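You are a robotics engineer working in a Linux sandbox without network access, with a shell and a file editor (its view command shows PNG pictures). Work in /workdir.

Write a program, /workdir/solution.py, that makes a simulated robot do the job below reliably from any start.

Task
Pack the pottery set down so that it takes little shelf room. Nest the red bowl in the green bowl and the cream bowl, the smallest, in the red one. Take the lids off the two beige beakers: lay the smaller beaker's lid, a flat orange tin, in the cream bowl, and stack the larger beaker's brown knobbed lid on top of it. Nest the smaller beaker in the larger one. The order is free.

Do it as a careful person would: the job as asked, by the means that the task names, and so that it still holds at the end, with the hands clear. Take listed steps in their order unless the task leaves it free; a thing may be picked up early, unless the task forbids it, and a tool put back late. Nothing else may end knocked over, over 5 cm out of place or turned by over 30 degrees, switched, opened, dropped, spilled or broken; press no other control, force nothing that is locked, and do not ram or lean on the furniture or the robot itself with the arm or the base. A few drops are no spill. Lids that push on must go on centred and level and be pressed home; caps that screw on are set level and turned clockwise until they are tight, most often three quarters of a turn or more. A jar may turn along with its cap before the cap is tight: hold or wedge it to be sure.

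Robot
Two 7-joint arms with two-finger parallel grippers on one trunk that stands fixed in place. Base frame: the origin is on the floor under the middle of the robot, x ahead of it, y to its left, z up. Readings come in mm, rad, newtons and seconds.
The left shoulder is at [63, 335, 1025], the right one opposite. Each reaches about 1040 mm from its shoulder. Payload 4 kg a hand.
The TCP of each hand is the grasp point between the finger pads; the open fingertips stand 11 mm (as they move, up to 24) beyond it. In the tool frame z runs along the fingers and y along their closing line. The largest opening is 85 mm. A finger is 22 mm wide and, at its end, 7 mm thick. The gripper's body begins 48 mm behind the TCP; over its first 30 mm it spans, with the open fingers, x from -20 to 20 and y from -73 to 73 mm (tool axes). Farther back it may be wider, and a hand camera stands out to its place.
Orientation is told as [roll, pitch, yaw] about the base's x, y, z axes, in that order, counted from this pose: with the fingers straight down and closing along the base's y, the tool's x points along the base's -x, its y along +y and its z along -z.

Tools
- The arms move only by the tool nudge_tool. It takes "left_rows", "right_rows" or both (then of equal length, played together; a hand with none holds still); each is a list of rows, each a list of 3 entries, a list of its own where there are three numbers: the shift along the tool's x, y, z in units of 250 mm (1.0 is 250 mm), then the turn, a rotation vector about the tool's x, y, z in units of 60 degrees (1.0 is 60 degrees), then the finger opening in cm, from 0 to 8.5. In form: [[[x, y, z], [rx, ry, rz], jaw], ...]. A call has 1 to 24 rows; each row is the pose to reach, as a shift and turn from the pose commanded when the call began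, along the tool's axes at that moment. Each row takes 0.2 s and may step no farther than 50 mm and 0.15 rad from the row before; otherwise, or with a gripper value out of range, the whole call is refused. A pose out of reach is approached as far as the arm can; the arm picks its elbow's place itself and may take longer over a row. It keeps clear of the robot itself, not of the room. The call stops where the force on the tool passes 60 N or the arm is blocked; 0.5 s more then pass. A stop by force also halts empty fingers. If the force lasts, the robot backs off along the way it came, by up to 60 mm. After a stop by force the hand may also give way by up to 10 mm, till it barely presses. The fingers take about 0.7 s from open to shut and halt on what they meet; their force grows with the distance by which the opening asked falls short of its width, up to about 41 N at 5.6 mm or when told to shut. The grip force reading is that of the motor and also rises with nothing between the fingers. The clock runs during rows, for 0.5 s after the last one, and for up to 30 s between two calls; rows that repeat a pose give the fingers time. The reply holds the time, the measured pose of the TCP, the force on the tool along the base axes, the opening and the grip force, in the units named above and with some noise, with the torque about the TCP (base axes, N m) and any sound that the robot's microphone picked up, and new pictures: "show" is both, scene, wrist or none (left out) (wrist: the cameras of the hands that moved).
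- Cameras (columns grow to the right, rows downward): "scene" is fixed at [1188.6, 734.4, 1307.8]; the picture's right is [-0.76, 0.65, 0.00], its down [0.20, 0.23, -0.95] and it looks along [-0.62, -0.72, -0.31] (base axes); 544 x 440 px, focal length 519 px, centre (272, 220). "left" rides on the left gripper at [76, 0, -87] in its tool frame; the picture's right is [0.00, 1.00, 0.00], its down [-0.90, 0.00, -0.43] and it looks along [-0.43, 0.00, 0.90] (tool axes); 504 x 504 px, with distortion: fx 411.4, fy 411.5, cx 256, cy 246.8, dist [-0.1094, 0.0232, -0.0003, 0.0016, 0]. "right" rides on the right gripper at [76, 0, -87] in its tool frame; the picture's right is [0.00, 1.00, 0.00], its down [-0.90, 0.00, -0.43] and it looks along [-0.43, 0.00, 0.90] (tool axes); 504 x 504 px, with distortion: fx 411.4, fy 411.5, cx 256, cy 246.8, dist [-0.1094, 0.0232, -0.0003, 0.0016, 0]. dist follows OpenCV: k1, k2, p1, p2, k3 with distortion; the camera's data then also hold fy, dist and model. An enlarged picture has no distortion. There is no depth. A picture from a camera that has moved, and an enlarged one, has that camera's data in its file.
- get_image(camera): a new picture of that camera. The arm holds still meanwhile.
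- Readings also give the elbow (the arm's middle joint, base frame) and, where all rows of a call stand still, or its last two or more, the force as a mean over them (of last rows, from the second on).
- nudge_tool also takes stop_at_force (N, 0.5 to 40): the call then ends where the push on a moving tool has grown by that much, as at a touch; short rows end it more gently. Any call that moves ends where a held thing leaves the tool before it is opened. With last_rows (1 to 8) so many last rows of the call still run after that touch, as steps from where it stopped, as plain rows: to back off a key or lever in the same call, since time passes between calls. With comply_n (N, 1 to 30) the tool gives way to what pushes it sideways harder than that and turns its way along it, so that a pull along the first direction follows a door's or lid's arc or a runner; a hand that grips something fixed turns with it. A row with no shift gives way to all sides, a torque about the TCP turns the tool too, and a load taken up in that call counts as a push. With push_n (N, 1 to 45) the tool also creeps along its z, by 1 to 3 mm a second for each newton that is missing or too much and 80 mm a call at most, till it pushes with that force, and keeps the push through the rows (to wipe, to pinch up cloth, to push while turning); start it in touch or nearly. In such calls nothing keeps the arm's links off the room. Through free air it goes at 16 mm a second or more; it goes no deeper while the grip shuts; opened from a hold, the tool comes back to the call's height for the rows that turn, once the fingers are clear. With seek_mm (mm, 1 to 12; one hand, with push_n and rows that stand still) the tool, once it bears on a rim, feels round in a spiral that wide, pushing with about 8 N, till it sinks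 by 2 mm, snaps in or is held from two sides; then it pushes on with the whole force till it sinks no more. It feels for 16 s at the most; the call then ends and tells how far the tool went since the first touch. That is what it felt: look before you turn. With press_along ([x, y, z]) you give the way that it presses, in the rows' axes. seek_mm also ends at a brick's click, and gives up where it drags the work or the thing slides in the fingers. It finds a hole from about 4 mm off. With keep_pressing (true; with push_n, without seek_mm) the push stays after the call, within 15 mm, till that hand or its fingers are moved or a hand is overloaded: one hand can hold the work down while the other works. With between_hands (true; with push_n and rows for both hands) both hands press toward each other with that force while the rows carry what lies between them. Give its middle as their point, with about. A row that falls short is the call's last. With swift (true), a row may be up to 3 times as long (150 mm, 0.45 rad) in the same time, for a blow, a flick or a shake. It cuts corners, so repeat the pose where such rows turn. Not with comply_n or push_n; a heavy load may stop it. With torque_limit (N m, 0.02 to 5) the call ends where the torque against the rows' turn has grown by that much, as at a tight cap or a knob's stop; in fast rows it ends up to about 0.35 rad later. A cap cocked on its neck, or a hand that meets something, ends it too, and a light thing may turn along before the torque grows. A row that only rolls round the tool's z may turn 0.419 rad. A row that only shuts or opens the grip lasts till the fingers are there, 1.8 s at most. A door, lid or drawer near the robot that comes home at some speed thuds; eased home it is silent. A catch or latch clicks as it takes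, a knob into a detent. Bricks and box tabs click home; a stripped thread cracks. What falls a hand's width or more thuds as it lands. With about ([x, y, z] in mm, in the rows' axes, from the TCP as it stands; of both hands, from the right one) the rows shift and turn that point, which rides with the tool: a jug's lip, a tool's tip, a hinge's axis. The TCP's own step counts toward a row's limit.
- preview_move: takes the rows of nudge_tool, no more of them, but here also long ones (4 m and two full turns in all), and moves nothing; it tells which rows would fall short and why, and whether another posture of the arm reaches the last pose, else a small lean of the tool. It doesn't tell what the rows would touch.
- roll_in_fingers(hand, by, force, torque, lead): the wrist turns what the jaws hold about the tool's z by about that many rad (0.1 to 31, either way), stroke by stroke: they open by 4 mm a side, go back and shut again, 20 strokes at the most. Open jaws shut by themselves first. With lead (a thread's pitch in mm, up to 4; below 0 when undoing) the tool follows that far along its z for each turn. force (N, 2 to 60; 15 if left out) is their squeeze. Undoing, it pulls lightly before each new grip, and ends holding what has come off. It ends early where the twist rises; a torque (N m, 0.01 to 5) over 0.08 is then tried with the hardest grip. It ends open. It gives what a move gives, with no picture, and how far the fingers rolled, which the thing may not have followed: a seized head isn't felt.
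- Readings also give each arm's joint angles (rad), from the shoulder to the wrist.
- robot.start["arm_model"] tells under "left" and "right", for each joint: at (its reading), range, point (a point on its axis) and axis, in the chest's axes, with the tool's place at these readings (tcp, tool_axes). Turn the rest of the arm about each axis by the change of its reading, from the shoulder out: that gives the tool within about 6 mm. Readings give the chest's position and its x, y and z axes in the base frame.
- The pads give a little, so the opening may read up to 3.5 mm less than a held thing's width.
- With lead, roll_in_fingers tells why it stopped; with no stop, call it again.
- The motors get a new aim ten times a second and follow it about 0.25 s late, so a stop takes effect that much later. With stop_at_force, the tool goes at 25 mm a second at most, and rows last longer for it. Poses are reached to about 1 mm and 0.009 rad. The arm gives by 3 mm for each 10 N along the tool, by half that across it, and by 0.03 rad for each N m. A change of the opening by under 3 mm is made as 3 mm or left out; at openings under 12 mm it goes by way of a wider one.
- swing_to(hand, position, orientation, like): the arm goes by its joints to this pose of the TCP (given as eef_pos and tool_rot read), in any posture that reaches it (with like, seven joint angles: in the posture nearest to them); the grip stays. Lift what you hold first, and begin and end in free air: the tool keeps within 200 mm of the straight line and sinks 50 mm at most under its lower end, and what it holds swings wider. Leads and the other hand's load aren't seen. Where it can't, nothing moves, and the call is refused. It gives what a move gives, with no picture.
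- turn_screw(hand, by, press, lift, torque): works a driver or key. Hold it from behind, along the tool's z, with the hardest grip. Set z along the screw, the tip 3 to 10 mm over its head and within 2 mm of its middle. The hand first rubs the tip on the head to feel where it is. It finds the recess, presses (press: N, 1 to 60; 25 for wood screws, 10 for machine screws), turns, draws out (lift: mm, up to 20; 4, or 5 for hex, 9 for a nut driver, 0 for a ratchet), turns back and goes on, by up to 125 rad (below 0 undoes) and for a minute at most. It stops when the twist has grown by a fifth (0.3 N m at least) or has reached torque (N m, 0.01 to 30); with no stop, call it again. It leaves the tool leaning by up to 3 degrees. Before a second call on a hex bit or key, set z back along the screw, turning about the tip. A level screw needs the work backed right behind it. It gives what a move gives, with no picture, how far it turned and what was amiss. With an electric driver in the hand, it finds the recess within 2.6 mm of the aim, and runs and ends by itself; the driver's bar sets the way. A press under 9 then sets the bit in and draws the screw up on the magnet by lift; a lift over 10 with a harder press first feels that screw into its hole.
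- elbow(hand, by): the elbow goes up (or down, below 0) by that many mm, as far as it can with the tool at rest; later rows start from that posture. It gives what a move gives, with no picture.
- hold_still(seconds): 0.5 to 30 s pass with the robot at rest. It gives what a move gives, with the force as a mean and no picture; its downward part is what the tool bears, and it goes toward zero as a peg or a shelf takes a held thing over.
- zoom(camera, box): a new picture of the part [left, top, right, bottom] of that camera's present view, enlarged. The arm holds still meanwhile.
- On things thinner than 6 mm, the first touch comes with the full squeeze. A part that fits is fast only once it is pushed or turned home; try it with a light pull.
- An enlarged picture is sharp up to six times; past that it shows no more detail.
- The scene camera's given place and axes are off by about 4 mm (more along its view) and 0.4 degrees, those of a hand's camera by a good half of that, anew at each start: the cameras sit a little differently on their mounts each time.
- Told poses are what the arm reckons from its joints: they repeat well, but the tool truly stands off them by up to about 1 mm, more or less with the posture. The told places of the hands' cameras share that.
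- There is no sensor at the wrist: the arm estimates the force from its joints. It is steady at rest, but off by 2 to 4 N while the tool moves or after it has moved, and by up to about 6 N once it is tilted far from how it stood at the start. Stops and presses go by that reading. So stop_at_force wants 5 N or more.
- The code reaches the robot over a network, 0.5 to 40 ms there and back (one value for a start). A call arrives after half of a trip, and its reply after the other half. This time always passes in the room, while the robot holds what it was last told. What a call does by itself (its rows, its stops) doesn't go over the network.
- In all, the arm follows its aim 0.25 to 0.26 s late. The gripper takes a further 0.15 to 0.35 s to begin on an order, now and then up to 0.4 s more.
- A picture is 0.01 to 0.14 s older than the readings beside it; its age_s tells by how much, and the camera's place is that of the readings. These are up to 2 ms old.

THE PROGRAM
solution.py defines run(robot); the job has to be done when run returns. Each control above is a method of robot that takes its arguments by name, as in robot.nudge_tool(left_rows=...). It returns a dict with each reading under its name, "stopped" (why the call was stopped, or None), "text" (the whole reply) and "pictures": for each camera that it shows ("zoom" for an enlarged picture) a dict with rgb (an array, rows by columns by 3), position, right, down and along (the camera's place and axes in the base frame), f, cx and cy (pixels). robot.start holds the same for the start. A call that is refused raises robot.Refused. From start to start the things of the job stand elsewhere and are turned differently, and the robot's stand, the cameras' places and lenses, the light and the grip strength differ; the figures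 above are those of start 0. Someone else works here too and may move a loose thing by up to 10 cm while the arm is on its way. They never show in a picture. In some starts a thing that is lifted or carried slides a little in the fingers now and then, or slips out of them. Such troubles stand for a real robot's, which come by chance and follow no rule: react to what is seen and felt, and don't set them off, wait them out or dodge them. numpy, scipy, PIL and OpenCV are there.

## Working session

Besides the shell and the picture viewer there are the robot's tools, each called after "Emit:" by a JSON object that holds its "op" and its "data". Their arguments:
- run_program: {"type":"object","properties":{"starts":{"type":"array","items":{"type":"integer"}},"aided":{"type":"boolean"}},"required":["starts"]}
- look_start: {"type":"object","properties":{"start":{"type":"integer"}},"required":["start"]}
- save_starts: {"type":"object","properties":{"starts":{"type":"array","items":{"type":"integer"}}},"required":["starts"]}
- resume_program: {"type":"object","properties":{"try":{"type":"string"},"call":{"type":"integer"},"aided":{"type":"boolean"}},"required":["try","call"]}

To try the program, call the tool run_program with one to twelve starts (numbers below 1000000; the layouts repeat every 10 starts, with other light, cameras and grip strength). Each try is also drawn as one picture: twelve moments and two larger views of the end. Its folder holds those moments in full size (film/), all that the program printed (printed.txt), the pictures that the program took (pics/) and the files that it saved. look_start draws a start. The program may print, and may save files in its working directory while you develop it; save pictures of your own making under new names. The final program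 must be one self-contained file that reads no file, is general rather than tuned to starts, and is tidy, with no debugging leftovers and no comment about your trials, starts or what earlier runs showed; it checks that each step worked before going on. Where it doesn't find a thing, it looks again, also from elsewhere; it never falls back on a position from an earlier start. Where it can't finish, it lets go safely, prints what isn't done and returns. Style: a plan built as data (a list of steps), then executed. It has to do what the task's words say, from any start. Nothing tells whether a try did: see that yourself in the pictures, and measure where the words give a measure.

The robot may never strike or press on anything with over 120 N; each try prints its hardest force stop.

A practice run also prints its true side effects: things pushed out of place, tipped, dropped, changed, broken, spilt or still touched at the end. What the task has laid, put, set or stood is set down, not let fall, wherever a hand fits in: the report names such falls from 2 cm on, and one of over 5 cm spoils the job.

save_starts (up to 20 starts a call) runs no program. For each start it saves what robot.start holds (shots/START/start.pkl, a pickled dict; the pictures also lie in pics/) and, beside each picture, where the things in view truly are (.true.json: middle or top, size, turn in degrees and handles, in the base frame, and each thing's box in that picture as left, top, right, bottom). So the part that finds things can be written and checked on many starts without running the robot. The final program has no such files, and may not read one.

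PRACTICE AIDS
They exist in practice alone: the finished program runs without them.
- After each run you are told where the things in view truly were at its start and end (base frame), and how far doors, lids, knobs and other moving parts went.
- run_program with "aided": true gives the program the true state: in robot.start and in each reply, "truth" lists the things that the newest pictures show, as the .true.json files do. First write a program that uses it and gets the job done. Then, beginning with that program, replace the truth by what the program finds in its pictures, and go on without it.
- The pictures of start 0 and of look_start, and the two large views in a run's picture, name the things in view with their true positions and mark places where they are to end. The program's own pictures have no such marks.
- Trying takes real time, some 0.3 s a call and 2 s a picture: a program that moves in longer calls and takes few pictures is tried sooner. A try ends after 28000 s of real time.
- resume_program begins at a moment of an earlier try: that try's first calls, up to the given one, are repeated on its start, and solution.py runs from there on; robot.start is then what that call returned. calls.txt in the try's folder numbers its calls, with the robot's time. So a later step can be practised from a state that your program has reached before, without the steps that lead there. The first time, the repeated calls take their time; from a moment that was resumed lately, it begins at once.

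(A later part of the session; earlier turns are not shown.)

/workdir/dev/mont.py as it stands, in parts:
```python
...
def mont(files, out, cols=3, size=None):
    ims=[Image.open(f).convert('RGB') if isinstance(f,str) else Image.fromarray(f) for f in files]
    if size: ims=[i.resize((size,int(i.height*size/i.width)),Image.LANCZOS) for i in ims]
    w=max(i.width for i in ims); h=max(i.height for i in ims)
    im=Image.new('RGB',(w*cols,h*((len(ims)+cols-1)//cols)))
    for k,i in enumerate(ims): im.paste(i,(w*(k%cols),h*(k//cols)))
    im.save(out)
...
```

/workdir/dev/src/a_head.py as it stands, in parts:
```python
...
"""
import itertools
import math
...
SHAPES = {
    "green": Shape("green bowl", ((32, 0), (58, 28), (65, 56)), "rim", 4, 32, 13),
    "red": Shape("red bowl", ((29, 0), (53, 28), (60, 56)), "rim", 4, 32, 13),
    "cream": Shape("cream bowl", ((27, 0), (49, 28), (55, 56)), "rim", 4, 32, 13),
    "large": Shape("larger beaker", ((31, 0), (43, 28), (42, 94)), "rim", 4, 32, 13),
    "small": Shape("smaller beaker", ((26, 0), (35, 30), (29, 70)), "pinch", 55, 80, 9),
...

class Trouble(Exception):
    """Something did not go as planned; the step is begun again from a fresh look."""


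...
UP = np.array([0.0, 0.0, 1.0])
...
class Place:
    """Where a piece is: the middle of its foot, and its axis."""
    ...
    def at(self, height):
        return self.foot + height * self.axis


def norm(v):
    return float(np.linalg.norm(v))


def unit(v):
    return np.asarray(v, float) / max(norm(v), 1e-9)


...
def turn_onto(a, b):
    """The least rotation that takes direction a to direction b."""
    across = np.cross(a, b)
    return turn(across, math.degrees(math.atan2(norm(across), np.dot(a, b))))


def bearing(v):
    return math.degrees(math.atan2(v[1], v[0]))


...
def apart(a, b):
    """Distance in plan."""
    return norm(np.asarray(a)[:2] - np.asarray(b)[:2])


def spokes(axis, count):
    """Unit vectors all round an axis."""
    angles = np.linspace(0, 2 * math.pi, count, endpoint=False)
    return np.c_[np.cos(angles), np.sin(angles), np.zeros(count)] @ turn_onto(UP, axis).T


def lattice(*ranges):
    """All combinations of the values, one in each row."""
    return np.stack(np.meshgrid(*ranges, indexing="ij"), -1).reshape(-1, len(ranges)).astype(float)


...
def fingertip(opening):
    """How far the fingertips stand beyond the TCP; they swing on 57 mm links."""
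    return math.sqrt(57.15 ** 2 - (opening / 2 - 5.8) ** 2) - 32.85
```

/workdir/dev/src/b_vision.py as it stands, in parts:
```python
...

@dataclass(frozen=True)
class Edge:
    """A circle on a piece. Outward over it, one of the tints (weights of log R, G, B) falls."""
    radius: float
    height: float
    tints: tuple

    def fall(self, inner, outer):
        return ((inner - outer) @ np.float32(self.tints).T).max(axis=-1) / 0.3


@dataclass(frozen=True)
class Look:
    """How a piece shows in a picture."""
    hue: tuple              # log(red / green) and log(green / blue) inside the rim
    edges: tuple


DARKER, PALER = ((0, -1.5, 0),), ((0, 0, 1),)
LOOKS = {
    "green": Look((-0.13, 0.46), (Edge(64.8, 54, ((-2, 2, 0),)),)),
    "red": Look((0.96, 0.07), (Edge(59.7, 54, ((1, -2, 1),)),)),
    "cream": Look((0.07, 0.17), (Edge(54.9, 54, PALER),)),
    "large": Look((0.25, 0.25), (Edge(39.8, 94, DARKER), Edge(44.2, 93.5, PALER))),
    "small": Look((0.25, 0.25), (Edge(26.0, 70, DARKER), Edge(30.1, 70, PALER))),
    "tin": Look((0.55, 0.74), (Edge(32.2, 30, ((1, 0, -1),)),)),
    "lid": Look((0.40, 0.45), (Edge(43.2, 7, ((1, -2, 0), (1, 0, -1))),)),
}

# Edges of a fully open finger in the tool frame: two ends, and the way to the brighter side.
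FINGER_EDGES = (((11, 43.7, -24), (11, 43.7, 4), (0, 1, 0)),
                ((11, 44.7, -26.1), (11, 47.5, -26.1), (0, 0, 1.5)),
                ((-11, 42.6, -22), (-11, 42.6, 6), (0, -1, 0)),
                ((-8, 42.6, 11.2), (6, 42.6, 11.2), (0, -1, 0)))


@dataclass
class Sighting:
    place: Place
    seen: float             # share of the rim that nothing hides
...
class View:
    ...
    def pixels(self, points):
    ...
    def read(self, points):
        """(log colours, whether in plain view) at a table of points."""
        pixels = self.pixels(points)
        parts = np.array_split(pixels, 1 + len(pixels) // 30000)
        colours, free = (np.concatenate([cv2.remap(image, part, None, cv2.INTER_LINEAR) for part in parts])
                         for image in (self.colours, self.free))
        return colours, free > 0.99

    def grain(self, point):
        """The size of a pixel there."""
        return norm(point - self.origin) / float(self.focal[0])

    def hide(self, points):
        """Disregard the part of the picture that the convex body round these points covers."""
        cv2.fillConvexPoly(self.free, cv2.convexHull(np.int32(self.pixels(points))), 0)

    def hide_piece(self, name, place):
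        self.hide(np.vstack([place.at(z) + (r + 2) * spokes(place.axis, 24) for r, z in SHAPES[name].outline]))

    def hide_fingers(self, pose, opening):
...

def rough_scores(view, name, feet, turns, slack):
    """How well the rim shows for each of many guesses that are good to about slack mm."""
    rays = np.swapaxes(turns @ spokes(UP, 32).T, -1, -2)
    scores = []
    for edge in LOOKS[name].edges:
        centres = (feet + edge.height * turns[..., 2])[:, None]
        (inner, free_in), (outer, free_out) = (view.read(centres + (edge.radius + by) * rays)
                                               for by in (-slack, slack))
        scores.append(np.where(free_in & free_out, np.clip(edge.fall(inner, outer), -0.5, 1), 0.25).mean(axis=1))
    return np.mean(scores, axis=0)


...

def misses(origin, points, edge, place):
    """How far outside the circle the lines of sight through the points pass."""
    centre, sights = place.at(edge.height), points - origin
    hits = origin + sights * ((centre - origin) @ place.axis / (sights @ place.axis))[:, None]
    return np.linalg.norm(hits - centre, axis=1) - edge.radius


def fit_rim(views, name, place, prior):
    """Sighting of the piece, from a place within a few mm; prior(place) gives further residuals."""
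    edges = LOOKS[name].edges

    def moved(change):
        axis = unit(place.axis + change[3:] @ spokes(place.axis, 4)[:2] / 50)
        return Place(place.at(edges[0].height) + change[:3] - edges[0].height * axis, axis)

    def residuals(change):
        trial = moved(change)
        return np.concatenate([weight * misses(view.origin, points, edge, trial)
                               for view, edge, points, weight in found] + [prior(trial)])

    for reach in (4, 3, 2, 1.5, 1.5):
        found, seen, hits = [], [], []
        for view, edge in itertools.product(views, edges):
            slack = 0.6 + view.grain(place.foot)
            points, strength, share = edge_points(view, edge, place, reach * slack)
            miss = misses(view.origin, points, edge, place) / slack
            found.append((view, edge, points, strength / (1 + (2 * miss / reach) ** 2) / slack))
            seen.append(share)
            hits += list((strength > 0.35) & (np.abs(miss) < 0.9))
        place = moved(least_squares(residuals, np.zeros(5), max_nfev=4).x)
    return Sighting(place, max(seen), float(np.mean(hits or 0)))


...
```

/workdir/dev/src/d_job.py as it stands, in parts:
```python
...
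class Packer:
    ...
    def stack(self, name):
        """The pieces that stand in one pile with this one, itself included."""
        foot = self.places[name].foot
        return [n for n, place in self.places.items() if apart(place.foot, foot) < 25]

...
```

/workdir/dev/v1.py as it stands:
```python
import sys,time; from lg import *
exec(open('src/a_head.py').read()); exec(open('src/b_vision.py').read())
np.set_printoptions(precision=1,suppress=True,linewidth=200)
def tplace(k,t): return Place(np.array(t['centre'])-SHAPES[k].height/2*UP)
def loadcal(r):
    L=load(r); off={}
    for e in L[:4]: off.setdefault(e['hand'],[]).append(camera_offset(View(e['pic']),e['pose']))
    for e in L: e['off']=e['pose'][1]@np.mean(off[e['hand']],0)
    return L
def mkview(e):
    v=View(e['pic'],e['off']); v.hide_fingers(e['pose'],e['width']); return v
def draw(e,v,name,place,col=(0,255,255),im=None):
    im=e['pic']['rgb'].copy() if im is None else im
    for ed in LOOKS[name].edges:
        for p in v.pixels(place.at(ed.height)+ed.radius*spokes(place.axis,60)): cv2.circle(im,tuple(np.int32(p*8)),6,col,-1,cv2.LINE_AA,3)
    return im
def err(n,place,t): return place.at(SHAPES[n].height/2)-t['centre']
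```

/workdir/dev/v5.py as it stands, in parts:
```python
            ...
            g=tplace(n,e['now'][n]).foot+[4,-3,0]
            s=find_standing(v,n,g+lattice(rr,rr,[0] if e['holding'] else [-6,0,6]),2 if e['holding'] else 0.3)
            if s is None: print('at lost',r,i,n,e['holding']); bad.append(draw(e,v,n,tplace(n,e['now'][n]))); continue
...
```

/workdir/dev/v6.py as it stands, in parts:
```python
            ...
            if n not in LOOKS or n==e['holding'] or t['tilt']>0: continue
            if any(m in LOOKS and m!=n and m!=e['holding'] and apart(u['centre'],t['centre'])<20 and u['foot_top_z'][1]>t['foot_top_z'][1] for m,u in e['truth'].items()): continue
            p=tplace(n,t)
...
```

```bash
cd /workdir/dev; python3 - <<'E'
s=open('src/b_vision.py').read()
a=s.index('@dataclass(frozen=True)\nclass Edge'); b=s.index('# Edges of a fully open')
s=s[:a]+'''@dataclass(frozen=True)
class Edge:
    """A circle on a piece. Outward over it, one of the tints (weights of log R, G, B) falls."""
    radius: float
    height: float
    tints: tuple

    def fall(self, inner, outer):
        """1 or more at a clear edge."""
        return ((inner - outer) @ np.float32(self.tints).T).max(axis=-1) / 0.3


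@dataclass(frozen=True)
class Look:
    """How a piece shows in a picture."""
    hue: tuple              # log(red / green) and log(green / blue) inside the rim
    leeway: float           # how far light and gloss may take the hue from that
    edges: tuple

    def hue_gap(self, colours):
        return np.hypot(colours[..., 0] - colours[..., 1] - self.hue[0],
                        colours[..., 1] - colours[..., 2] - self.hue[1])

    def likeness(self, colours):
        return np.clip(4 - 3.5 * self.hue_gap(colours) / self.leeway, 0, 1)


DARKER, PALER = ((0, -1.5, 0),), ((0, 0, 1),)
LOOKS = {
    "green": Look((-0.13, 0.46), 0.33, (Edge(64.7, 54, ((-2, 2, 0),)),)),
    "red": Look((0.96, 0.07), 0.70, (Edge(59.7, 54, ((1, -2, 1),)),)),
    "cream": Look((0.07, 0.17), 0.28, (Edge(54.9, 54, PALER),)),
    "large": Look((0.25, 0.25), 0.28, (Edge(39.7, 94, DARKER), Edge(44.2, 93.5, PALER))),
    "small": Look((0.25, 0.25), 0.28, (Edge(26.0, 70, DARKER),)),
    "tin": Look((0.55, 0.74), 0.45, (Edge(32.3, 31, ((1, 0, -1),)),)),
    "lid": Look((0.40, 0.45), 0.27, (Edge(43.1, 7, ((1, -2, 0), (1, 0, -1))),)),
}

'''+s[b:]
a=s.index('def rough_scores'); b=s.index('def misses')
s=s[:a]+'''def rough_scores(view, look, feet, turns, slack):
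    """How well the rim shows for each of many guesses that are good to about slack mm."""
    rays = np.swapaxes(turns @ spokes(UP, 32).T, -1, -2)
    scores = []
    for edge in look.edges:
        centres = (feet + edge.height * turns[..., 2])[:, None]
        (inner, free_in), (outer, free_out) = (view.read(centres + (edge.radius + by) * rays)
                                               for by in (-slack, slack))
        score = np.clip(edge.fall(inner, outer), 0, 1) * look.likeness(inner)
        scores.append(np.where(free_in & free_out, score, 0.3).mean(axis=1))
    return np.mean(scores, axis=0)


def edge_points(view, look, edge, place, reach):
    """(points, strengths, share in view) of the best edge on each spoke, within reach of the circle."""
    centre, rays = place.at(edge.height), spokes(place.axis, 80)
    step = view.grain(centre) / 2
    span, count = max(3, round(0.7 / step)), math.ceil(reach / step)
    offsets = np.arange(-count - 2 * span, count + span + 1) * step
    colours, free = view.read(centre + (edge.radius + offsets)[:, None, None] * rays)
    body, inner, middle, outer = (slice(k * span, k * span + 2 * count + 1) for k in range(4))
    fall = np.where(free[inner] & free[outer], edge.fall(colours[inner], colours[outer]), 0)
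    own, offsets = fall * look.likeness(colours[body]), offsets[middle, None]
    best = np.argmax(own * (1 - 0.5 * (offsets / reach) ** 2), axis=0), np.arange(len(rays))
    peak = np.clip(fall - 0.7 * fall[best], 0, None) * (np.abs(offsets - offsets[best[0], 0]) < (span + 1) * step)
    found = (offsets * peak).sum(axis=0) / (peak.sum(axis=0) + 1e-9)
    seen = free[inner][count] & free[outer][count]
    return (centre + (edge.radius + found)[:, None] * rays)[seen], np.clip(own[best], 0, 1)[seen], seen.mean()


'''+s[b:]
a=s.index('def fit_rim')
s=s[:a]+'''def fit_rim(views, look, place, prior):
    """Sighting of the piece, from a place within a few mm; prior(place) gives further residuals."""
    height = look.edges[0].height

    def moved(change):
        axis = unit(place.axis + change[3:] @ spokes(place.axis, 4)[:2] / 50)
        return Place(place.at(height) + change[:3] - height * axis, axis)

    def residuals(change):
        trial = moved(change)
        return np.concatenate([weight * misses(view.origin, points, edge, trial)
                               for view, edge, points, weight in found] + [prior(trial)])

    for reach in (5, 4, 3, 2, 1.5, 1.5):
        found, seen, hits = [], [], []
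        for view, edge in itertools.product(views, look.edges):
            slack = 0.6 + view.grain(place.foot)
            points, strength, share = edge_points(view, look, edge, place, reach * slack)
            miss = misses(view.origin, points, edge, place) / slack
            found.append((view, edge, points, strength / (1 + (1.5 * miss / reach) ** 2) / slack))
            seen.append(share)
            hits += list((strength > 0.35) & (np.abs(miss) < 0.9))
        place = moved(least_squares(residuals, np.zeros(5), max_nfev=4).x)
    return Sighting(place, max(seen), float(np.mean(hits or 0)))


def has_hue(view, look, centres, axis=UP, count=48):
    """For each centre: whether what lies inside a rim round it is more like this piece than any other."""
    colours, free = view.read(centres[:, None] + (look.edges[0].radius - 6) * spokes(axis, count))
    likest = np.min([other.hue_gap(colours) for other in LOOKS.values()], axis=0)
    alike = free & (look.hue_gap(colours) < np.minimum(look.leeway, likest + 0.03))
    return alike.sum(axis=1) > np.maximum(free.sum(axis=1) / 2, count / 12)


def best_sighting(view, look, feet, turns, prior):
    """The best fit that starts from one of the guesses; prior(start, place) gives further residuals."""
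    scores = rough_scores(view, look, feet, turns, 2.5)
    turns = np.broadcast_to(turns, (len(feet), 3, 3))
    sightings = []
    while not sightings or (len(sightings) < 3 and sightings[-1].match < 0.9 and scores.max() > 0.4):
        k = scores.argmax()
        start = Place(feet[k], turns[k][:, 2])
        sightings.append(fit_rim([view], look, start, lambda place: prior(start, place)))
        scores[np.linalg.norm(feet - feet[k], axis=1) < 10] = 0
    return max(sightings, key=lambda sighting: sighting.merit)


def scatter(place, pivot, axes, spread):
    """Guesses (feet, turns) near a place: shifted along the axes and turned about them at the pivot."""
    draws = np.random.default_rng(0).normal(size=(4000, 6)) * spread * np.linspace(0, 1.5, 4000)[:, None]
    turns = Rotation.from_rotvec(draws[:, 3:] @ axes.T, degrees=True).as_matrix()
    return pivot + draws[:, :3] @ axes.T + turns @ (place.foot - pivot), turns @ turn_onto(UP, place.axis)


def credible(view, look, sighting, covered=False):
    rim = sighting.place.at(look.edges[0].height)
    return sighting.match > 0.6 and sighting.seen > 0.15 and (
        covered or has_hue(view, look, rim[None], sighting.place.axis)[0])


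def find_standing(view, name, feet, firm=False, covered=False):
    """Sighting of a piece that stands on one of the foot places, or None.

    With firm, it is taken to be upright at that very height; with covered, only its rim need show.
    """
    look = LOOKS[name]
    height = look.edges[0].height
    if not covered:
        feet = feet[has_hue(view, look, feet + height * UP, count=8)]
    if not len(feet):
        return None

    def prior(upright, level):
        return lambda start, place: np.r_[upright * place.axis[:2], level * (place.at(height) - start.at(height))[2]]

    sighting = best_sighting(view, look, feet, np.eye(3), prior(100, 2) if firm else prior(25, 0.2))
    if not firm and 0.3 < sighting.match < 0.9 and sighting.seen > 0.6:
        guesses = scatter(sighting.place, sighting.place.at(height), np.eye(3), [3, 3, 8, 12, 12, 0])
        tilted = best_sighting(view, look, *guesses, prior(4, 0.1))
        if tilted.match > sighting.match + 0.15:
            sighting = tilted
    return sighting if credible(view, look, sighting, covered) else None


def find_held(view, name, pose, last):
    """Sighting of the piece in the fingers, which may have slid or swung since it was last seen."""
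    shape, look, (tcp, axes) = SHAPES[name], LOOKS[name], pose
    pads = tcp + (fingertip(shape.width) - 6) * axes[:, 2]
    height = (pads - last.foot) @ last.axis
    by_rim = shape.grip == "rim"

    def prior(_, place):
        slide, swing = (place.at(height) - last.at(height)) @ axes, (place.axis - last.axis) @ axes
        if not by_rim:
            return np.r_[slide * [0.15, 0.5, 0.15], swing * [15, 40, 15]]
        wall = np.interp(height, *np.transpose(shape.outline)[::-1]) - shape.width / 2
        return np.r_[slide * 0.1, swing * 8, 0.5 * (norm(np.cross(pads - place.foot, place.axis)) - wall)]

    guesses = scatter(last, pads, axes, [4, 1, 5, 7, 7, 7] if by_rim else [4, 1.5, 5, 2, 8, 1])
    sighting = best_sighting(view, look, *guesses, prior)
    return sighting if credible(view, look, sighting) else None


'''
open('src/b_vision.py','w').write(s)
s=open('v5.py').read()
s=s.replace("2 if e['holding'] else 0.3","bool(e['holding'])")
open('v5.py','w').write(s)
E
time python3 v5.py
```

```text
held 011_start0 9 red [ 6.7  5.  -6.4] 7 2 0.4 0.84
held 011_start0 10 red [ 4.4  0.4 -1.8] 4 2 0.39 0.87
held 011_start0 14 red [ 2.6 -2.6 -1.7] 3 1 0.31 0.84
held 011_start0 18 red [ 4.1 -2.6 -2.7] 3 2 0.3 0.92
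held 011_start0 30 red [ 5.2 -3.1 -3.3] 4 1 0.25 1.0
held 011_start0 39 cream [ 0.6 -6.1 -6.1] 6 3 0.41 0.91
held 011_start0 41 cream [  1.8 -10.  -11.1] 9 2 0.44 0.89
held 011_start0 42 cream [  2.6 -11.7 -13.8] 10 2 0.42 0.94
held 012_start1 7 red [ 3.5  1.3 -2.3] 4 2 0.38 0.97
held 012_start1 17 red [ 2.2  2.4 -2.5] 4 2 0.36 1.0
held 012_start1 18 red [ 2.5  2.8 -3.5] 4 2 0.36 1.0
held 012_start2 7 red [ 3.2  2.  -1.7] 3 2 0.41 0.85
held 012_start2 10 red [ 5.1  3.2 -3. ] 4 2 0.4 0.91
held 012_start2 14 cream [ 3.3 -0.5 -2.8] 2 1 0.36 1.0
held 012_start2 15 cream [ 1.4 -3.5 -3. ] 2 1 0.36 1.0
held 012_start2 17 cream [ 2.5 -4.3 -4.1] 4 1 0.36 1.0
held 012_start2 18 cream [ 2.  -4.7 -5.6] 4 1 0.38 0.97
held 012_start3 17 red [ 3.3  1.8 -1.8] 1 3 0.34 0.85
held 012_start3 18 red [ 3.3  1.1 -2.8] 1 3 0.35 0.86
at 012_start4 17 red [-3.2 -2.2 -1.1] 0 0 1.0 1.0
held 011_start5 20 cream [ 2.3  2.7 -2. ] 3 2 0.45 1.0
held 011_start5 23 cream [ 4.2  0.9 -2. ] 4 1 0.44 1.0
held 011_start5 24 cream [ 4.2  1.1 -2.4] 4 1 0.46 1.0
held 012_start6 15 cream [ 3.2  1.  -3. ] 4 1 0.42 0.79
held 012_start6 17 cream [ 4.8  2.2 -4.4] 5 0 0.42 0.76
held 012_start6 18 cream [ 4.2  2.2 -4.3] 5 0 0.44 0.86
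held 012_start6 42 small [ 2.5 -3.4 -1.6] 5 2 0.86 0.97
held 012_start6 44 small [ 2.1 -5.  -1.9] 7 1 0.84 0.99
held 012_start7 22 cream [ 3.4 -0.1 -2.9] 1 2 0.46 0.81
at lost 012_start7 39 tin lid
held 012_start8 6 red [ 1.3  3.8 -1.6] 2 3 0.31 0.88
held 012_start8 7 red [ 2.   3.1 -4.1] 1 3 0.34 0.85
held 012_start8 9 red [ 2.   3.3 -3.4] 1 3 0.32 0.85
held 012_start8 10 red [ 2.3  3.7 -2.5] 0 3 0.31 0.84
held 012_start8 14 red [ 2.6  3.5 -3.3] 2 1 0.34 0.85
held 012_start8 15 red [ 6.8  6.9 -6.9] 13 8 0.35 0.89
held 012_start8 17 red [ 6.1  2.4 -4.8] 3 1 0.35 0.75
held 012_start8 18 red [ 5.2  2.4 -5. ] 2 1 0.36 0.79
held 012_start8 25 cream [ 2.5 -1.1 -3. ] 5 2 0.4 1.0
held 012_start9 13 red [ 3.8  1.3 -4.2] 3 2 0.44 0.83
held 012_start9 15 red [ 3.3  0.9 -3.7] 3 3 0.42 0.91
held 012_start9 16 red [ 4.4  1.7 -4.8] 5 3 0.44 0.89
('at', 'cream') 31 mean [ 0.4 -0.3  0.2  0.3  8.9  9.9] sd [0.7 0.7 0.6 0.2 0.8 0.3] min [7.8 8.8]
('at', 'lid') 30 mean [-0.4 -0.2  0.2  0.3  9.5  9.6] sd [0.5 0.5 1.  0.2 0.7 0.4] min [8.  8.2]
('at', 'red') 54 mean [-0.3 -0.4  0.1  0.2  8.8  9.9] sd [0.7 0.9 1.  0.4 1.3 0.3] min [3.8 8.9]
('at', 'small') 30 mean [ 0.2 -0.1 -0.1 -0.1 10.  10. ] sd [0.6 0.6 1.3 0.4 0.  0. ] min [10. 10.]
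('at', 'tin') 30 mean [-0.  -0.1 -0.1 -0.7 10.  10. ] sd [0.6 0.6 1.2 2.2 0.  0. ] min [10. 10.]
('held', 'cream') 39 mean [-0.9 -0.7  3.6  1.6  4.5  9.5] sd [1.4 2.6 2.9 2.2 0.7 0.8] min [3.6 7.4]
('held', 'lid') 40 mean [ 0.   0.1 -0.7  0.7  6.8  9.5] sd [0.5 0.4 0.5 0.6 0.3 0.4] min [6.2 8.6]
('held', 'red') 64 mean [-1.2 -1.2  2.2  1.   3.8  8.9] sd [1.4 2.  2.1 1.7 0.7 0.7] min [2.5 7.5]
('held', 'small') 48 mean [0.3 0.1 0.2 0.3 8.2 9.9] sd [0.9 0.6 1.2 1.5 0.3 0.2] min [7.8 8.6]
('held', 'tin') 40 mean [ 0.4 -0.   0.   0.6  8.4 10. ] sd [0.5 0.4 0.5 0.5 0.1 0. ] min [ 8.1 10. ]
('peek', 'cream') 10 mean [ 0.   0.1  0.2  0.2  6.4 10. ] sd [0.8 0.6 0.2 0.1 1.9 0. ] min [ 3. 10.]
('peek', 'green') 16 mean [-0.1 -0.3  0.   0.2  3.9 10. ] sd [0.6 0.7 0.1 0.1 0.8 0.1] min [2.8 9.7]
('peek', 'large') 10 mean [-0.1  0.1  0.   0.1  5.3  9.9] sd [0.6 0.5 0.1 0.  1.6 0.1] min [1.9 9.5]
('peek', 'red') 10 mean [-0.4 -0.   0.2  0.3  5.6 10. ] sd [0.7 1.  0.1 0.2 1.4 0.1] min [3.4 9.8]
('peek', 'tin') 9 mean [-0.4  0.3 -0.1 -3.7  8.9  9.8] sd [0.7 0.7 0.2 3.9 1.1 0.5] min [7.1 8.6]
0.053252931255912114
real	0m28.830s
user	0m28.490s
sys	0m0.876s
```

```bash
cd /workdir/dev; cat > v7.py <<'E'
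exec(open('v1.py').read())
ims=[]
for r in RUNS:
    L=loadcal(r); done=set()
    for i,e in enumerate(L):
        n=e['holding']
        if e['kind']!='held' or n not in ('red','cream') or n in done or n not in e['now'] or e['now'][n]['tilt']>1: continue
        done.add(n); v=mkview(e); p=tplace(n,e['now'][n]); ed=LOOKS[n].edges[0]; tcp,axes=e['pose']
        a0=math.radians(bearing(tcp-p.foot)); sg=np.sign(np.cross(tcp-p.foot,axes[:,0])[2])
        a=a0+sg*np.radians(np.arange(0,270,.33)); d=np.arange(-7,5,.1)
        P=p.at(ed.height)+(ed.radius+d)[:,None,None]*np.stack([np.cos(a),np.sin(a),0*a],-1)
        s=cv2.remap(e['pic']['rgb'],v.pixels(P),None,cv2.INTER_LINEAR); s[70,::4]=(0,255,255); ims.append(s)
print(len(ims)); mont(ims,'/tmp/m.png',2)
E
python3 v7.py
```

```text
10
```

View /tmp/m.png

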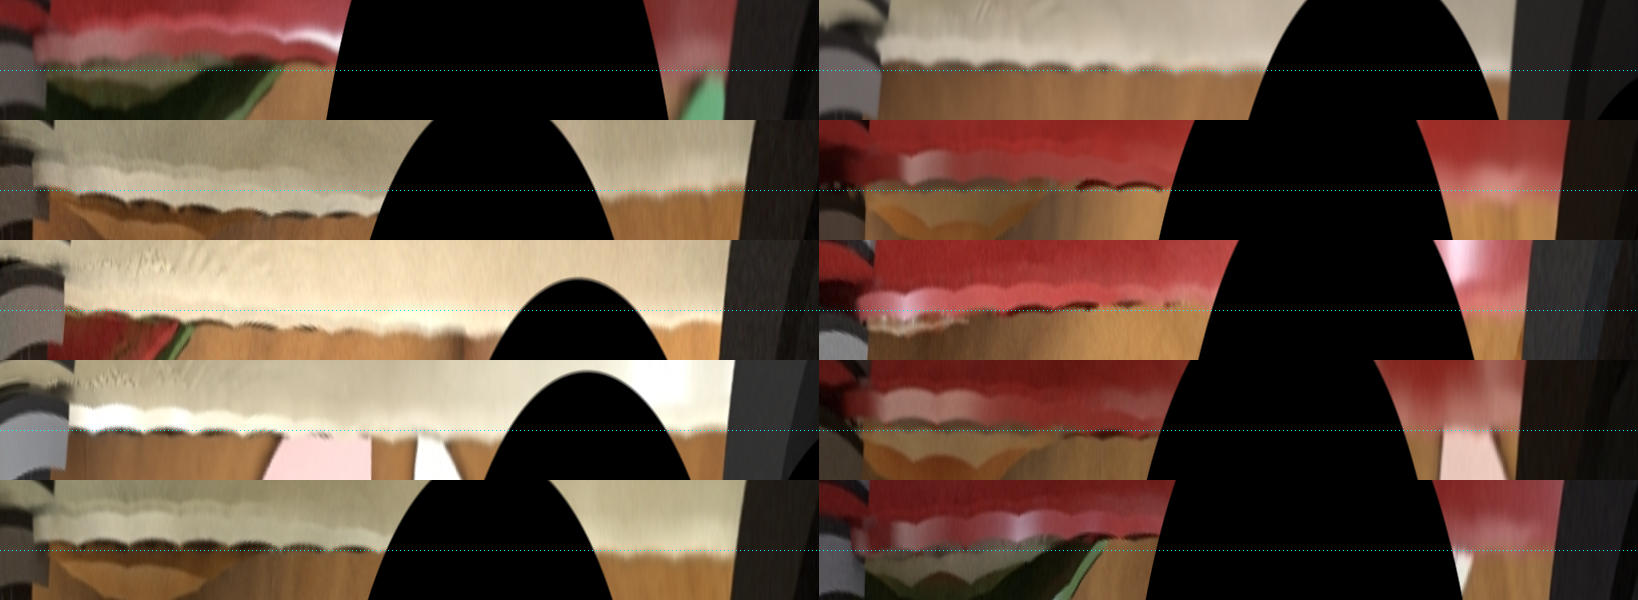

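```bash
cd /workdir/dev; python3 - <<'E'
s=open('src/b_vision.py').read()
a=s.index('def find_held')
s=s[:a]+'''def find_held(view, name, pose, gripped, last):
    """Sighting of the piece in the fingers, which may have slid or swung since they shut on it."""
    shape, look, (tcp, axes) = SHAPES[name], LOOKS[name], pose
    pads = tcp + (fingertip(shape.width) - 6) * axes[:, 2]
    height = (pads - gripped.foot) @ gripped.axis
    by_rim = shape.grip == "rim"

    def prior(_, place):
        slide, swing = place.at(height) - gripped.at(height), place.axis - gripped.axis
        if by_rim:
            wall = np.interp(height, *np.transpose(shape.outline)[::-1]) - shape.width / 2
            gaps = np.r_[0.1 * slide, W1 * slide @ gripped.axis, W2 * swing,
                         W3 * (norm(np.cross(pads - place.foot, place.axis)) - wall)]
        else:
            gaps = np.r_[slide @ axes * [0.2, 0.4, 0.2], swing @ axes * [25, 50, 25]]
        return 1.5 * np.arcsinh(gaps / 1.5)

    guesses = scatter(last, pads, axes, [4, 1, 5, 7, 7, 7] if by_rim else [4, 1.5, 5, 2, 8, 1])
    sighting = best_sighting(view, look, *guesses, prior)
    return sighting if credible(view, look, sighting) else None


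'''
open('src/b_vision.py','w').write(s)
E
cat > v8.py <<'E'
exec(open('v1.py').read())
D=[]
for r in RUNS:
    L=loadcal(r); g=None; seq=[]
    for i,e in enumerate(L):
        if e['holding'] and e['kind']=='held':
            if g is None: g=e['held']; seq=[]; D.append(seq)
            seq.append((r,i,e,mkview(e),g))
        if not e['holding']: g=None
def test(names,verbose=False):
    E=[]; bad=[]
    for seq in D:
        last=seq[0][4]; h=seq[0][2]['holding']
        if h not in names: continue
        for r,i,e,v,g in seq:
            tcp,axes=e['pose']; P=lambda q: Place(tcp+axes@q[0],axes@q[1])
            s=find_held(v,h,e['pose'],P(g),P(last))
            if s is None: print('lost',r,i); continue
            last=axes.T@(s.place.foot-tcp),axes.T@s.place.axis
            if h not in e['now']: continue
            d=err(h,s.place,e['now'][h]); E.append([apart(d,[0,0]),abs(d[2]),abs(s.place.tilt-e['now'][h]['tilt'])])
            if verbose and (norm(d)>3.5 or e['now'][h]['tilt']>5): print(r,i,h,d,round(s.place.tilt),e['now'][h]['tilt'],round(s.seen,2),round(s.match,2))
    E=np.array(E); print(np.sqrt((E**2).mean(0)).round(2).tolist(),E.max(0))
E
python3 - <<'E'
exec(open('v8.py').read())
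for W1,W2,W3 in ((.5,30,.5),(1,30,.5),(.5,60,.5),(1,60,.5),(1,60,0),(1,60,1.2),(2,30,.3)):
    print(W1,W2,W3,end=' '); test(('red','cream'))
test(('tin','lid','small'),True)
E
```

```text
0.5 30 0.5 [1.81, 0.93, 0.97] [5.7 3.9 3.5]
1 30 0.5 [1.87, 1.3, 1.0] [7.  5.3 4.2]
0.5 60 0.5 [1.99, 1.26, 1.23] [4.6 4.2 3. ]
1 60 0.5 [1.75, 1.14, 1.12] [5.1 5.6 3.6]
1 60 0 [2.03, 1.36, 1.01] [5.1 5.4 2.8]
1 60 1.2 lost 012_start8 23
[2.13, 1.28, 1.22] [5.5 5.6 3.2]
2 30 0.3 [2.53, 2.36, 1.44] [ 8.6 12.   8. ]
012_start6 39 small [ 0.9 -1.4 -3.1] 0 1 0.84 0.93
012_start6 44 small [ 1.1 -2.  -2.9] 1 1 0.86 0.99
[0.75, 0.84, 0.76] [2.2 3.1 2.8]
```

```bash
cd /workdir/dev; python3 - <<'E'
s=open('src/b_vision.py').read()
s=s.replace('''            gaps = np.r_[0.1 * slide, W1 * slide @ gripped.axis, W2 * swing,
                         W3 * (norm(np.cross(pads - place.foot, place.axis)) - wall)]''','''            gaps = np.r_[0.1 * slide, 0.6 * slide @ gripped.axis, 40 * swing,
                         0.5 * (norm(np.cross(pads - place.foot, place.axis)) - wall)]''')
s=s.replace('''    def hide_piece(self, name, place):
        self.hide(np.vstack([place.at(z) + (r + 2) * spokes(place.axis, 24) for r, z in SHAPES[name].outline]))
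''','''    def hide_rings(self, place, rings, margin):
        self.hide(np.vstack([place.at(z) + (r + margin) * spokes(place.axis, 32) for r, z in rings]))
''')
open('src/b_vision.py','w').write(s)
s=open('src/a_head.py').read()
a=s.index('@dataclass(frozen=True)\nclass Shape'); b=s.index('class Trouble')
s=s[:a]+'''@dataclass(frozen=True)
class Shape:
    """A round piece: its outline, and how it is taken."""
    label: str
    outline: tuple          # (radius, height) from the foot up
    highest: float          # how far over the table its foot can come to rest
    grip: str               # "rim": one finger on each side of the wall; "pinch": across the top
    width: float            # what lies between the pads
    opening: float          # of the jaws on the way in
    depth: float            # how far below the top the pads reach

    @property
    def radius(self):
        return max(r for r, _ in self.outline)

    @property
    def height(self):
        return self.outline[-1][1]


SHAPES = {
    "green": Shape("green bowl", ((32, 0), (58, 28), (65, 56)), 0, "rim", 4, 32, 13),
    "red": Shape("red bowl", ((29, 0), (53, 28), (60, 56)), 24, "rim", 4, 32, 13),
    "cream": Shape("cream bowl", ((27, 0), (49, 28), (55, 56)), 36, "rim", 4, 32, 13),
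    "large": Shape("larger beaker", ((31, 0), (43, 28), (44, 94)), 0, "rim", 4, 32, 13),
    "small": Shape("smaller beaker", ((26, 0), (35, 30), (30, 70)), 60, "pinch", 55, 80, 9),
    "tin": Shape("orange tin", ((35, 0), (35, 30)), 72, "pinch", 70, 85, 9),
    "lid": Shape("brown lid", ((36, 0), (43, 7), (10, 21), (10, 40)), 96, "pinch", 20, 50, 13),
}

# How far the foot of a piece lies over the foot of the piece that bears it; upper pieces first.
SEATS = {("lid", "large"): 94, ("lid", "tin"): 30, ("tin", "small"): 70, ("tin", "cream"): 19,
         ("cream", "red"): 6, ("red", "green"): 6, ("small", "large"): 6}


@dataclass(frozen=True)
class Step:
    """Put `piece` in or on `onto`."""
    piece: str
    onto: str
    finger_gap: float       # least height of the fingertips over the top of `onto`
    max_pitch: float        # most lean of the hand, about the closing line, that leaves it room
    twists: tuple = (0, 0, 0)   # turns about the vertical to try, one after the other, till it goes in

    def __str__(self):
        return f"put the {SHAPES[self.piece].label} in or on the {SHAPES[self.onto].label}"


PLAN = [
    Step("red", "green", finger_gap=4, max_pitch=45),
    Step("cream", "red", finger_gap=4, max_pitch=45),
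    Step("tin", "cream", finger_gap=-5, max_pitch=55),
    Step("lid", "tin", finger_gap=0, max_pitch=50),
    Step("small", "large", finger_gap=-6, max_pitch=55, twists=(0, 20, -20, 10, -10, 30)),
]


'''+s[b:]
open('src/a_head.py','w').write(s)
E
cat > src/c_scene.py <<'E'
# ----------------------------------------------------------------------------------------------
# What stands where
# ----------------------------------------------------------------------------------------------

def near(foot, reach, levels, step=3):
    """Foot places within reach of this one in plan, at these heights over it."""
    offsets = np.arange(-reach, reach + 1, step)
    return foot + lattice(offsets, offsets, levels)


def best_of(views, name, levels):
    """The best sighting of a piece anywhere in the pictures, its foot at about one of the levels."""
    sightings = []
    for view in views:
        middle = view.origin + view.axes[2] * (levels[0] - view.origin[2]) / view.axes[2, 2]
        sighting = find_standing(view, name, near(middle * [1, 1, 0], 420, levels, step=5))
        if sighting and sighting.merit > 0.6 and levels[0] - 12 < sighting.place.foot[2] < levels[-1] + 15:
            sightings.append(sighting)
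    return max(sightings, key=lambda sighting: sighting.merit, default=None)


def table_level(views):
    """Height of the table, from how large the bowls look; None if none shows."""
    eye = views[0].origin[2]
    first = next(filter(None, (best_of(views, name, np.arange(eye - 800, eye - 300, 20))
                               for name in ("green", "red"))), None)
    if first is None:
        return None
    sightings = [best_of([view], name, first.place.foot[2:]) for view in views for name in ("green", "red", "cream")]
    return float(np.median([s.place.foot[2] for s in [first, *sightings] if s and (s is first or s.seen > 0.8)]))


class Scene:
    """The places of the pieces that stand, kept up from the pictures."""

    def __init__(self):
        self.table = None
        self.places = {}
        self.homes = []         # where pieces have stood: the table lies between, and is clear there

    def pile(self, name):
        """The pieces that stand in one pile with this one, itself included, from the lowest up."""
        foot = self.places[name].foot
        names = [n for n, place in self.places.items() if apart(place.foot, foot) < 28]
        return sorted(names, key=lambda n: (self.places[n].foot[2] - SHAPES[n].radius / 2))

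    def posts(self, skip=()):
        """The pieces as upright cylinders (x, y, top, radius)."""
        posts = []
        for name, place in self.places.items():
            if name not in skip:
                sag = math.sin(math.radians(place.tilt))
                posts += [(*(place.at(z) + r * sag * UP), r) for r, z in SHAPES[name].outline]
        return np.reshape(posts, (-1, 4))

    def top(self, name):
        return self.places[name].at(SHAPES[name].height)[2]

    def seat(self, step):
        """Where the foot of the step's piece is to end."""
        return self.places[step.onto].foot + SEATS[step.piece, step.onto] * UP

    def is_done(self, step):
        if not {step.piece, step.onto} <= set(self.places):
            return False
        place, seat = self.places[step.piece], self.seat(step)
        return apart(place.foot, seat) < 14 and abs(place.foot[2] - seat[2]) < 5.5 and place.tilt < 14

    def over_table(self, point):
        hull = cv2.convexHull(np.float32(self.homes))
        return cv2.pointPolygonTest(hull, (float(point[0]), float(point[1])), True) > -15

    def free_spots(self, name):
        """Places on the table, between where the pieces have stood, with room for this piece."""
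        posts, spots = self.posts([name]), []
        for part, (a, b) in itertools.product((0, 1, 0.5, 0.25, 0.75), itertools.combinations(self.homes, 2)):
            spot = np.array([*(a + part * (b - a)), self.table])
            room = np.min(np.linalg.norm(posts[:, :2] - spot[:2], axis=1) - posts[:, 3], initial=1e3)
            if room > SHAPES[name].radius + 35 and all(apart(spot, other) > 50 for other in spots):
                spots.append(spot)
        return spots

    def levels(self, name):
        return self.table + np.arange(0, SHAPES[name].highest + 1, 12)

    def bearer(self, views, piece, place, onto):
        """Place of `onto` if it is what bears the piece: a covered one by height, else by its rim."""
        seat = SEATS[piece, onto]
        foot = place.foot - seat * UP
        if seat >= SHAPES[onto].height:
            lowest = 0 if onto == "tin" else -10
            return Place(foot) if lowest < foot[2] - self.table < min(SHAPES[onto].highest, 35) + 10 else None
        sightings = []
        for view in map(copy.deepcopy, views):
            view.hide_rings(place, SHAPES[piece].outline[-1:], 0)
            sightings.append(find_standing(view, onto, near(foot, 15, (-12, -6, 0)), covered=True))
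        best = max(filter(None, sightings), key=lambda sighting: sighting.merit, default=None)
        return best.place if best and best.merit > 0.45 else None

    def read_survey(self, views):
        """Find all pieces anew; tell whether none is missing."""
        self.table = self.table or table_level(views)
        if self.table is None:
            return False
        sightings = {name: best_of(views, name, self.levels(name)) for name in SHAPES}
        found = {name: sighting.place for name, sighting in sightings.items() if sighting}
        borne = set()
        for piece, onto in SEATS:
            if piece in found and piece not in borne and onto not in found:
                place = self.bearer(views, piece, found[piece], onto)
                if place:
                    found[onto] = place
                    borne.add(piece)
        self.places = found
        return len(found) == len(SHAPES)


E
sed -i 's/^import itertools/import copy\nimport itertools/' src/a_head.py
cat > v9.py <<'E'
exec(open('v1.py').read()); exec(open('src/c_scene.py').read())
for r in RUNS:
    L=loadcal(r)
    idx=[i for i,e in enumerate(L) if e['kind']=='survey']
    sc=Scene()
    for k in range(0,len(idx),4):
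        es=[L[i] for i in idx[k:k+4]]; t0=time.time()
        ok=sc.read_survey([mkview(e) for e in es])
        print(r,idx[k],ok,round(sc.table,1),round(time.time()-t0,1),' '.join(f"{n}{err(n,p,es[-1]['truth'][n]).round().astype(int).tolist()}"+(f't{p.tilt:.0f}' if p.tilt>3 else '') for n,p in sc.places.items()).replace(', ',','))
E
python3 v9.py
```

```text
011_start0 0 True 850.5 11.6 green[-1,1,2] red[-1,-1,-2] cream[0,0,3] small[7,-171,48] tin[9,-9,-17] lid[0,3,-6] large[1,4,-6]
012_start1 0 True 850.3 11.3 green[1,2,-1] red[1,2,-2] cream[1,0,2] tin[6,0,-9] lid[0,-2,-1] large[0,-1,-1] small[6,-1,-9]
012_start2 0 True 851.0 11.3 green[-2,0,1] red[-1,-1,-3] cream[-1,1,5] small[46,-217,13] tin[11,-5,-21] lid[2,-1,-6]t3 large[3,-2,-6]
012_start3 0 False 850.6 11.4 green[-3,0,0] red[-1,-2,-4] cream[-1,-3,2] tin[5,-6,-15] lid[0,1,-7] large[1,1,-7]
012_start3 25 True 850.6 7.6 cream[-3,0,0] tin[-1,-2,-3] lid[0,1,-7] large[1,1,-7] small[-1,-2,-3] red[-4,-1,2] green[-4,-2,5]
012_start4 0 False 850.4 10.7 green[-1,-3,0] red[3,-4,-2] cream[2,-3,3] tin[6,-7,-10] lid[3,1,-8] large[3,1,-8]
012_start4 6 True 850.4 7.2 green[-1,-2,1] red[3,-5,-2] cream[2,-3,3] tin[6,-7,-10] lid[2,1,-6] large[2,1,-6] small[6,-7,-10]
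011_start5 0 False 852.3 10.5 green[1,-2,2] red[3,-2,-1] cream[1,0,7] tin[22,-10,-21] lid[1,-1,-5] large[1,-1,-5]
011_start5 6 False 852.3 7.2 green[2,-1,2] red[2,-3,0] cream[2,0,3] tin[9,3,-14] lid[0,-1,-6] large[1,0,-6]
012_start6 0 True 849.6 11.2 green[-1,-1,-1] red[0,0,-2] cream[-4,1,6] tin[5,-4,-9] lid[-1,-1,0] large[-1,0,0] small[5,-4,-9]
012_start7 0 True 851.4 11.1 green[0,-1,1] red[0,0,-3] cream[-2,-1,6] tin[0,-2,-4] lid[0,-2,-5] large[1,-2,-5] small[-1,-2,-4]
012_start7 15 True 851.4 7.6 red[-2,3,1] cream[-1,0,2] tin[0,-2,-4] lid[0,-1,-5] large[1,-1,-5] small[0,-2,-4] green[0,-2,4]
012_start8 0 True 851.1 10.9 green[1,0,1] red[2,-1,0] cream[0,0,7] tin[6,-2,-6] lid[2,0,1] large[3,0,1] small[6,-2,-6]
012_start9 0 False 849.7 10.9 green[-1,0,-1] red[2,0,-3] cream[-1,3,6] tin[11,-8,-17] lid[1,-1,-7]t3 large[2,-2,-7]
012_start9 6 True 849.7 7.2 green[0,0,-1] red[2,-1,-3] cream[-2,3,6] small[25,-109,12] tin[11,-8,-16] lid[3,1,-7] large[4,2,-7]
```

```bash
cd /workdir/dev; cat > v10.py <<'E'
exec(open('v1.py').read())
np.set_printoptions(precision=2)
data={}
for r in RUNS:
    L=loadcal(r)
    for i,e in enumerate(L):
        if e['holding']: continue
        v=mkview(e)
        for n,t in e['now'].items():
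            if n not in LOOKS or t['tilt']>0: continue
            if any(m in LOOKS and m!=n and apart(u['centre'],t['centre'])<20 and u['foot_top_z'][1]>t['foot_top_z'][1] for m,u in e['truth'].items()): continue
            p=tplace(n,t); s=find_standing(v,n,near0(p.foot) if 0 else p.foot+lattice(np.arange(-6,7,2),np.arange(-6,7,2),[0]),firm=True)
            if not s or s.seen<0.85: continue
            for k,ed in enumerate(LOOKS[n].edges):
                g=v.grain(p.at(ed.height)); pts,st,_=edge_points(v,LOOKS[n],ed,s.place,1+2*g)
                data.setdefault((n,k),[]).append((g,np.median(misses(v.origin,pts[st>.5],ed,s.place))))
for k,d in data.items():
    d=np.array(d); c=np.polyfit(d[:,0],d[:,1],1); print(k,len(d),'grain',d[:,0].min().round(2),d[:,0].max().round(2),'slope,off',c,'sd',np.std(d[:,1]-np.polyval(c,d[:,0])).round(2),[np.median(d[(d[:,0]>a)&(d[:,0]<=b),1]).round(2) for a,b in ((0,.5),(.5,.8),(.8,2)) if ((d[:,0]>a)&(d[:,0]<=b)).any()])
E
python3 v10.py
```

```text
('cream', 0) 50 grain 0.54 1.41 slope,off [ 0.37 -0.18] sd 0.09 [np.float64(0.03), np.float64(0.3)]
('red', 0) 42 grain 0.58 1.44 slope,off [-0.56  0.38] sd 0.14 [np.float64(0.02), np.float64(-0.34)]
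('tin', 0) 49 grain 0.37 1.46 slope,off [-0.66  0.29] sd 0.16 [np.float64(-0.0), np.float64(-0.03), np.float64(-0.65)]
('green', 0) 23 grain 1.25 1.45 slope,off [ 0.09 -0.07] sd 0.1 [np.float64(0.04)]
('lid', 0) 55 grain 0.45 1.31 slope,off [ 0.08 -0.04] sd 0.24 [np.float64(0.04), np.float64(-0.01), np.float64(0.07)]
('large', 0) 11 grain 0.55 0.69 slope,off [-0.14 -0.05] sd 0.12 [np.float64(-0.14)]
('large', 1) 11 grain 0.55 0.69 slope,off [ 2.04 -1.12] sd 0.08 [np.float64(0.07)]
('small', 0) 26 grain 0.38 0.84 slope,off [-0.37  0.19] sd 0.11 [np.float64(0.07), np.float64(-0.06), np.float64(0.01)]
```

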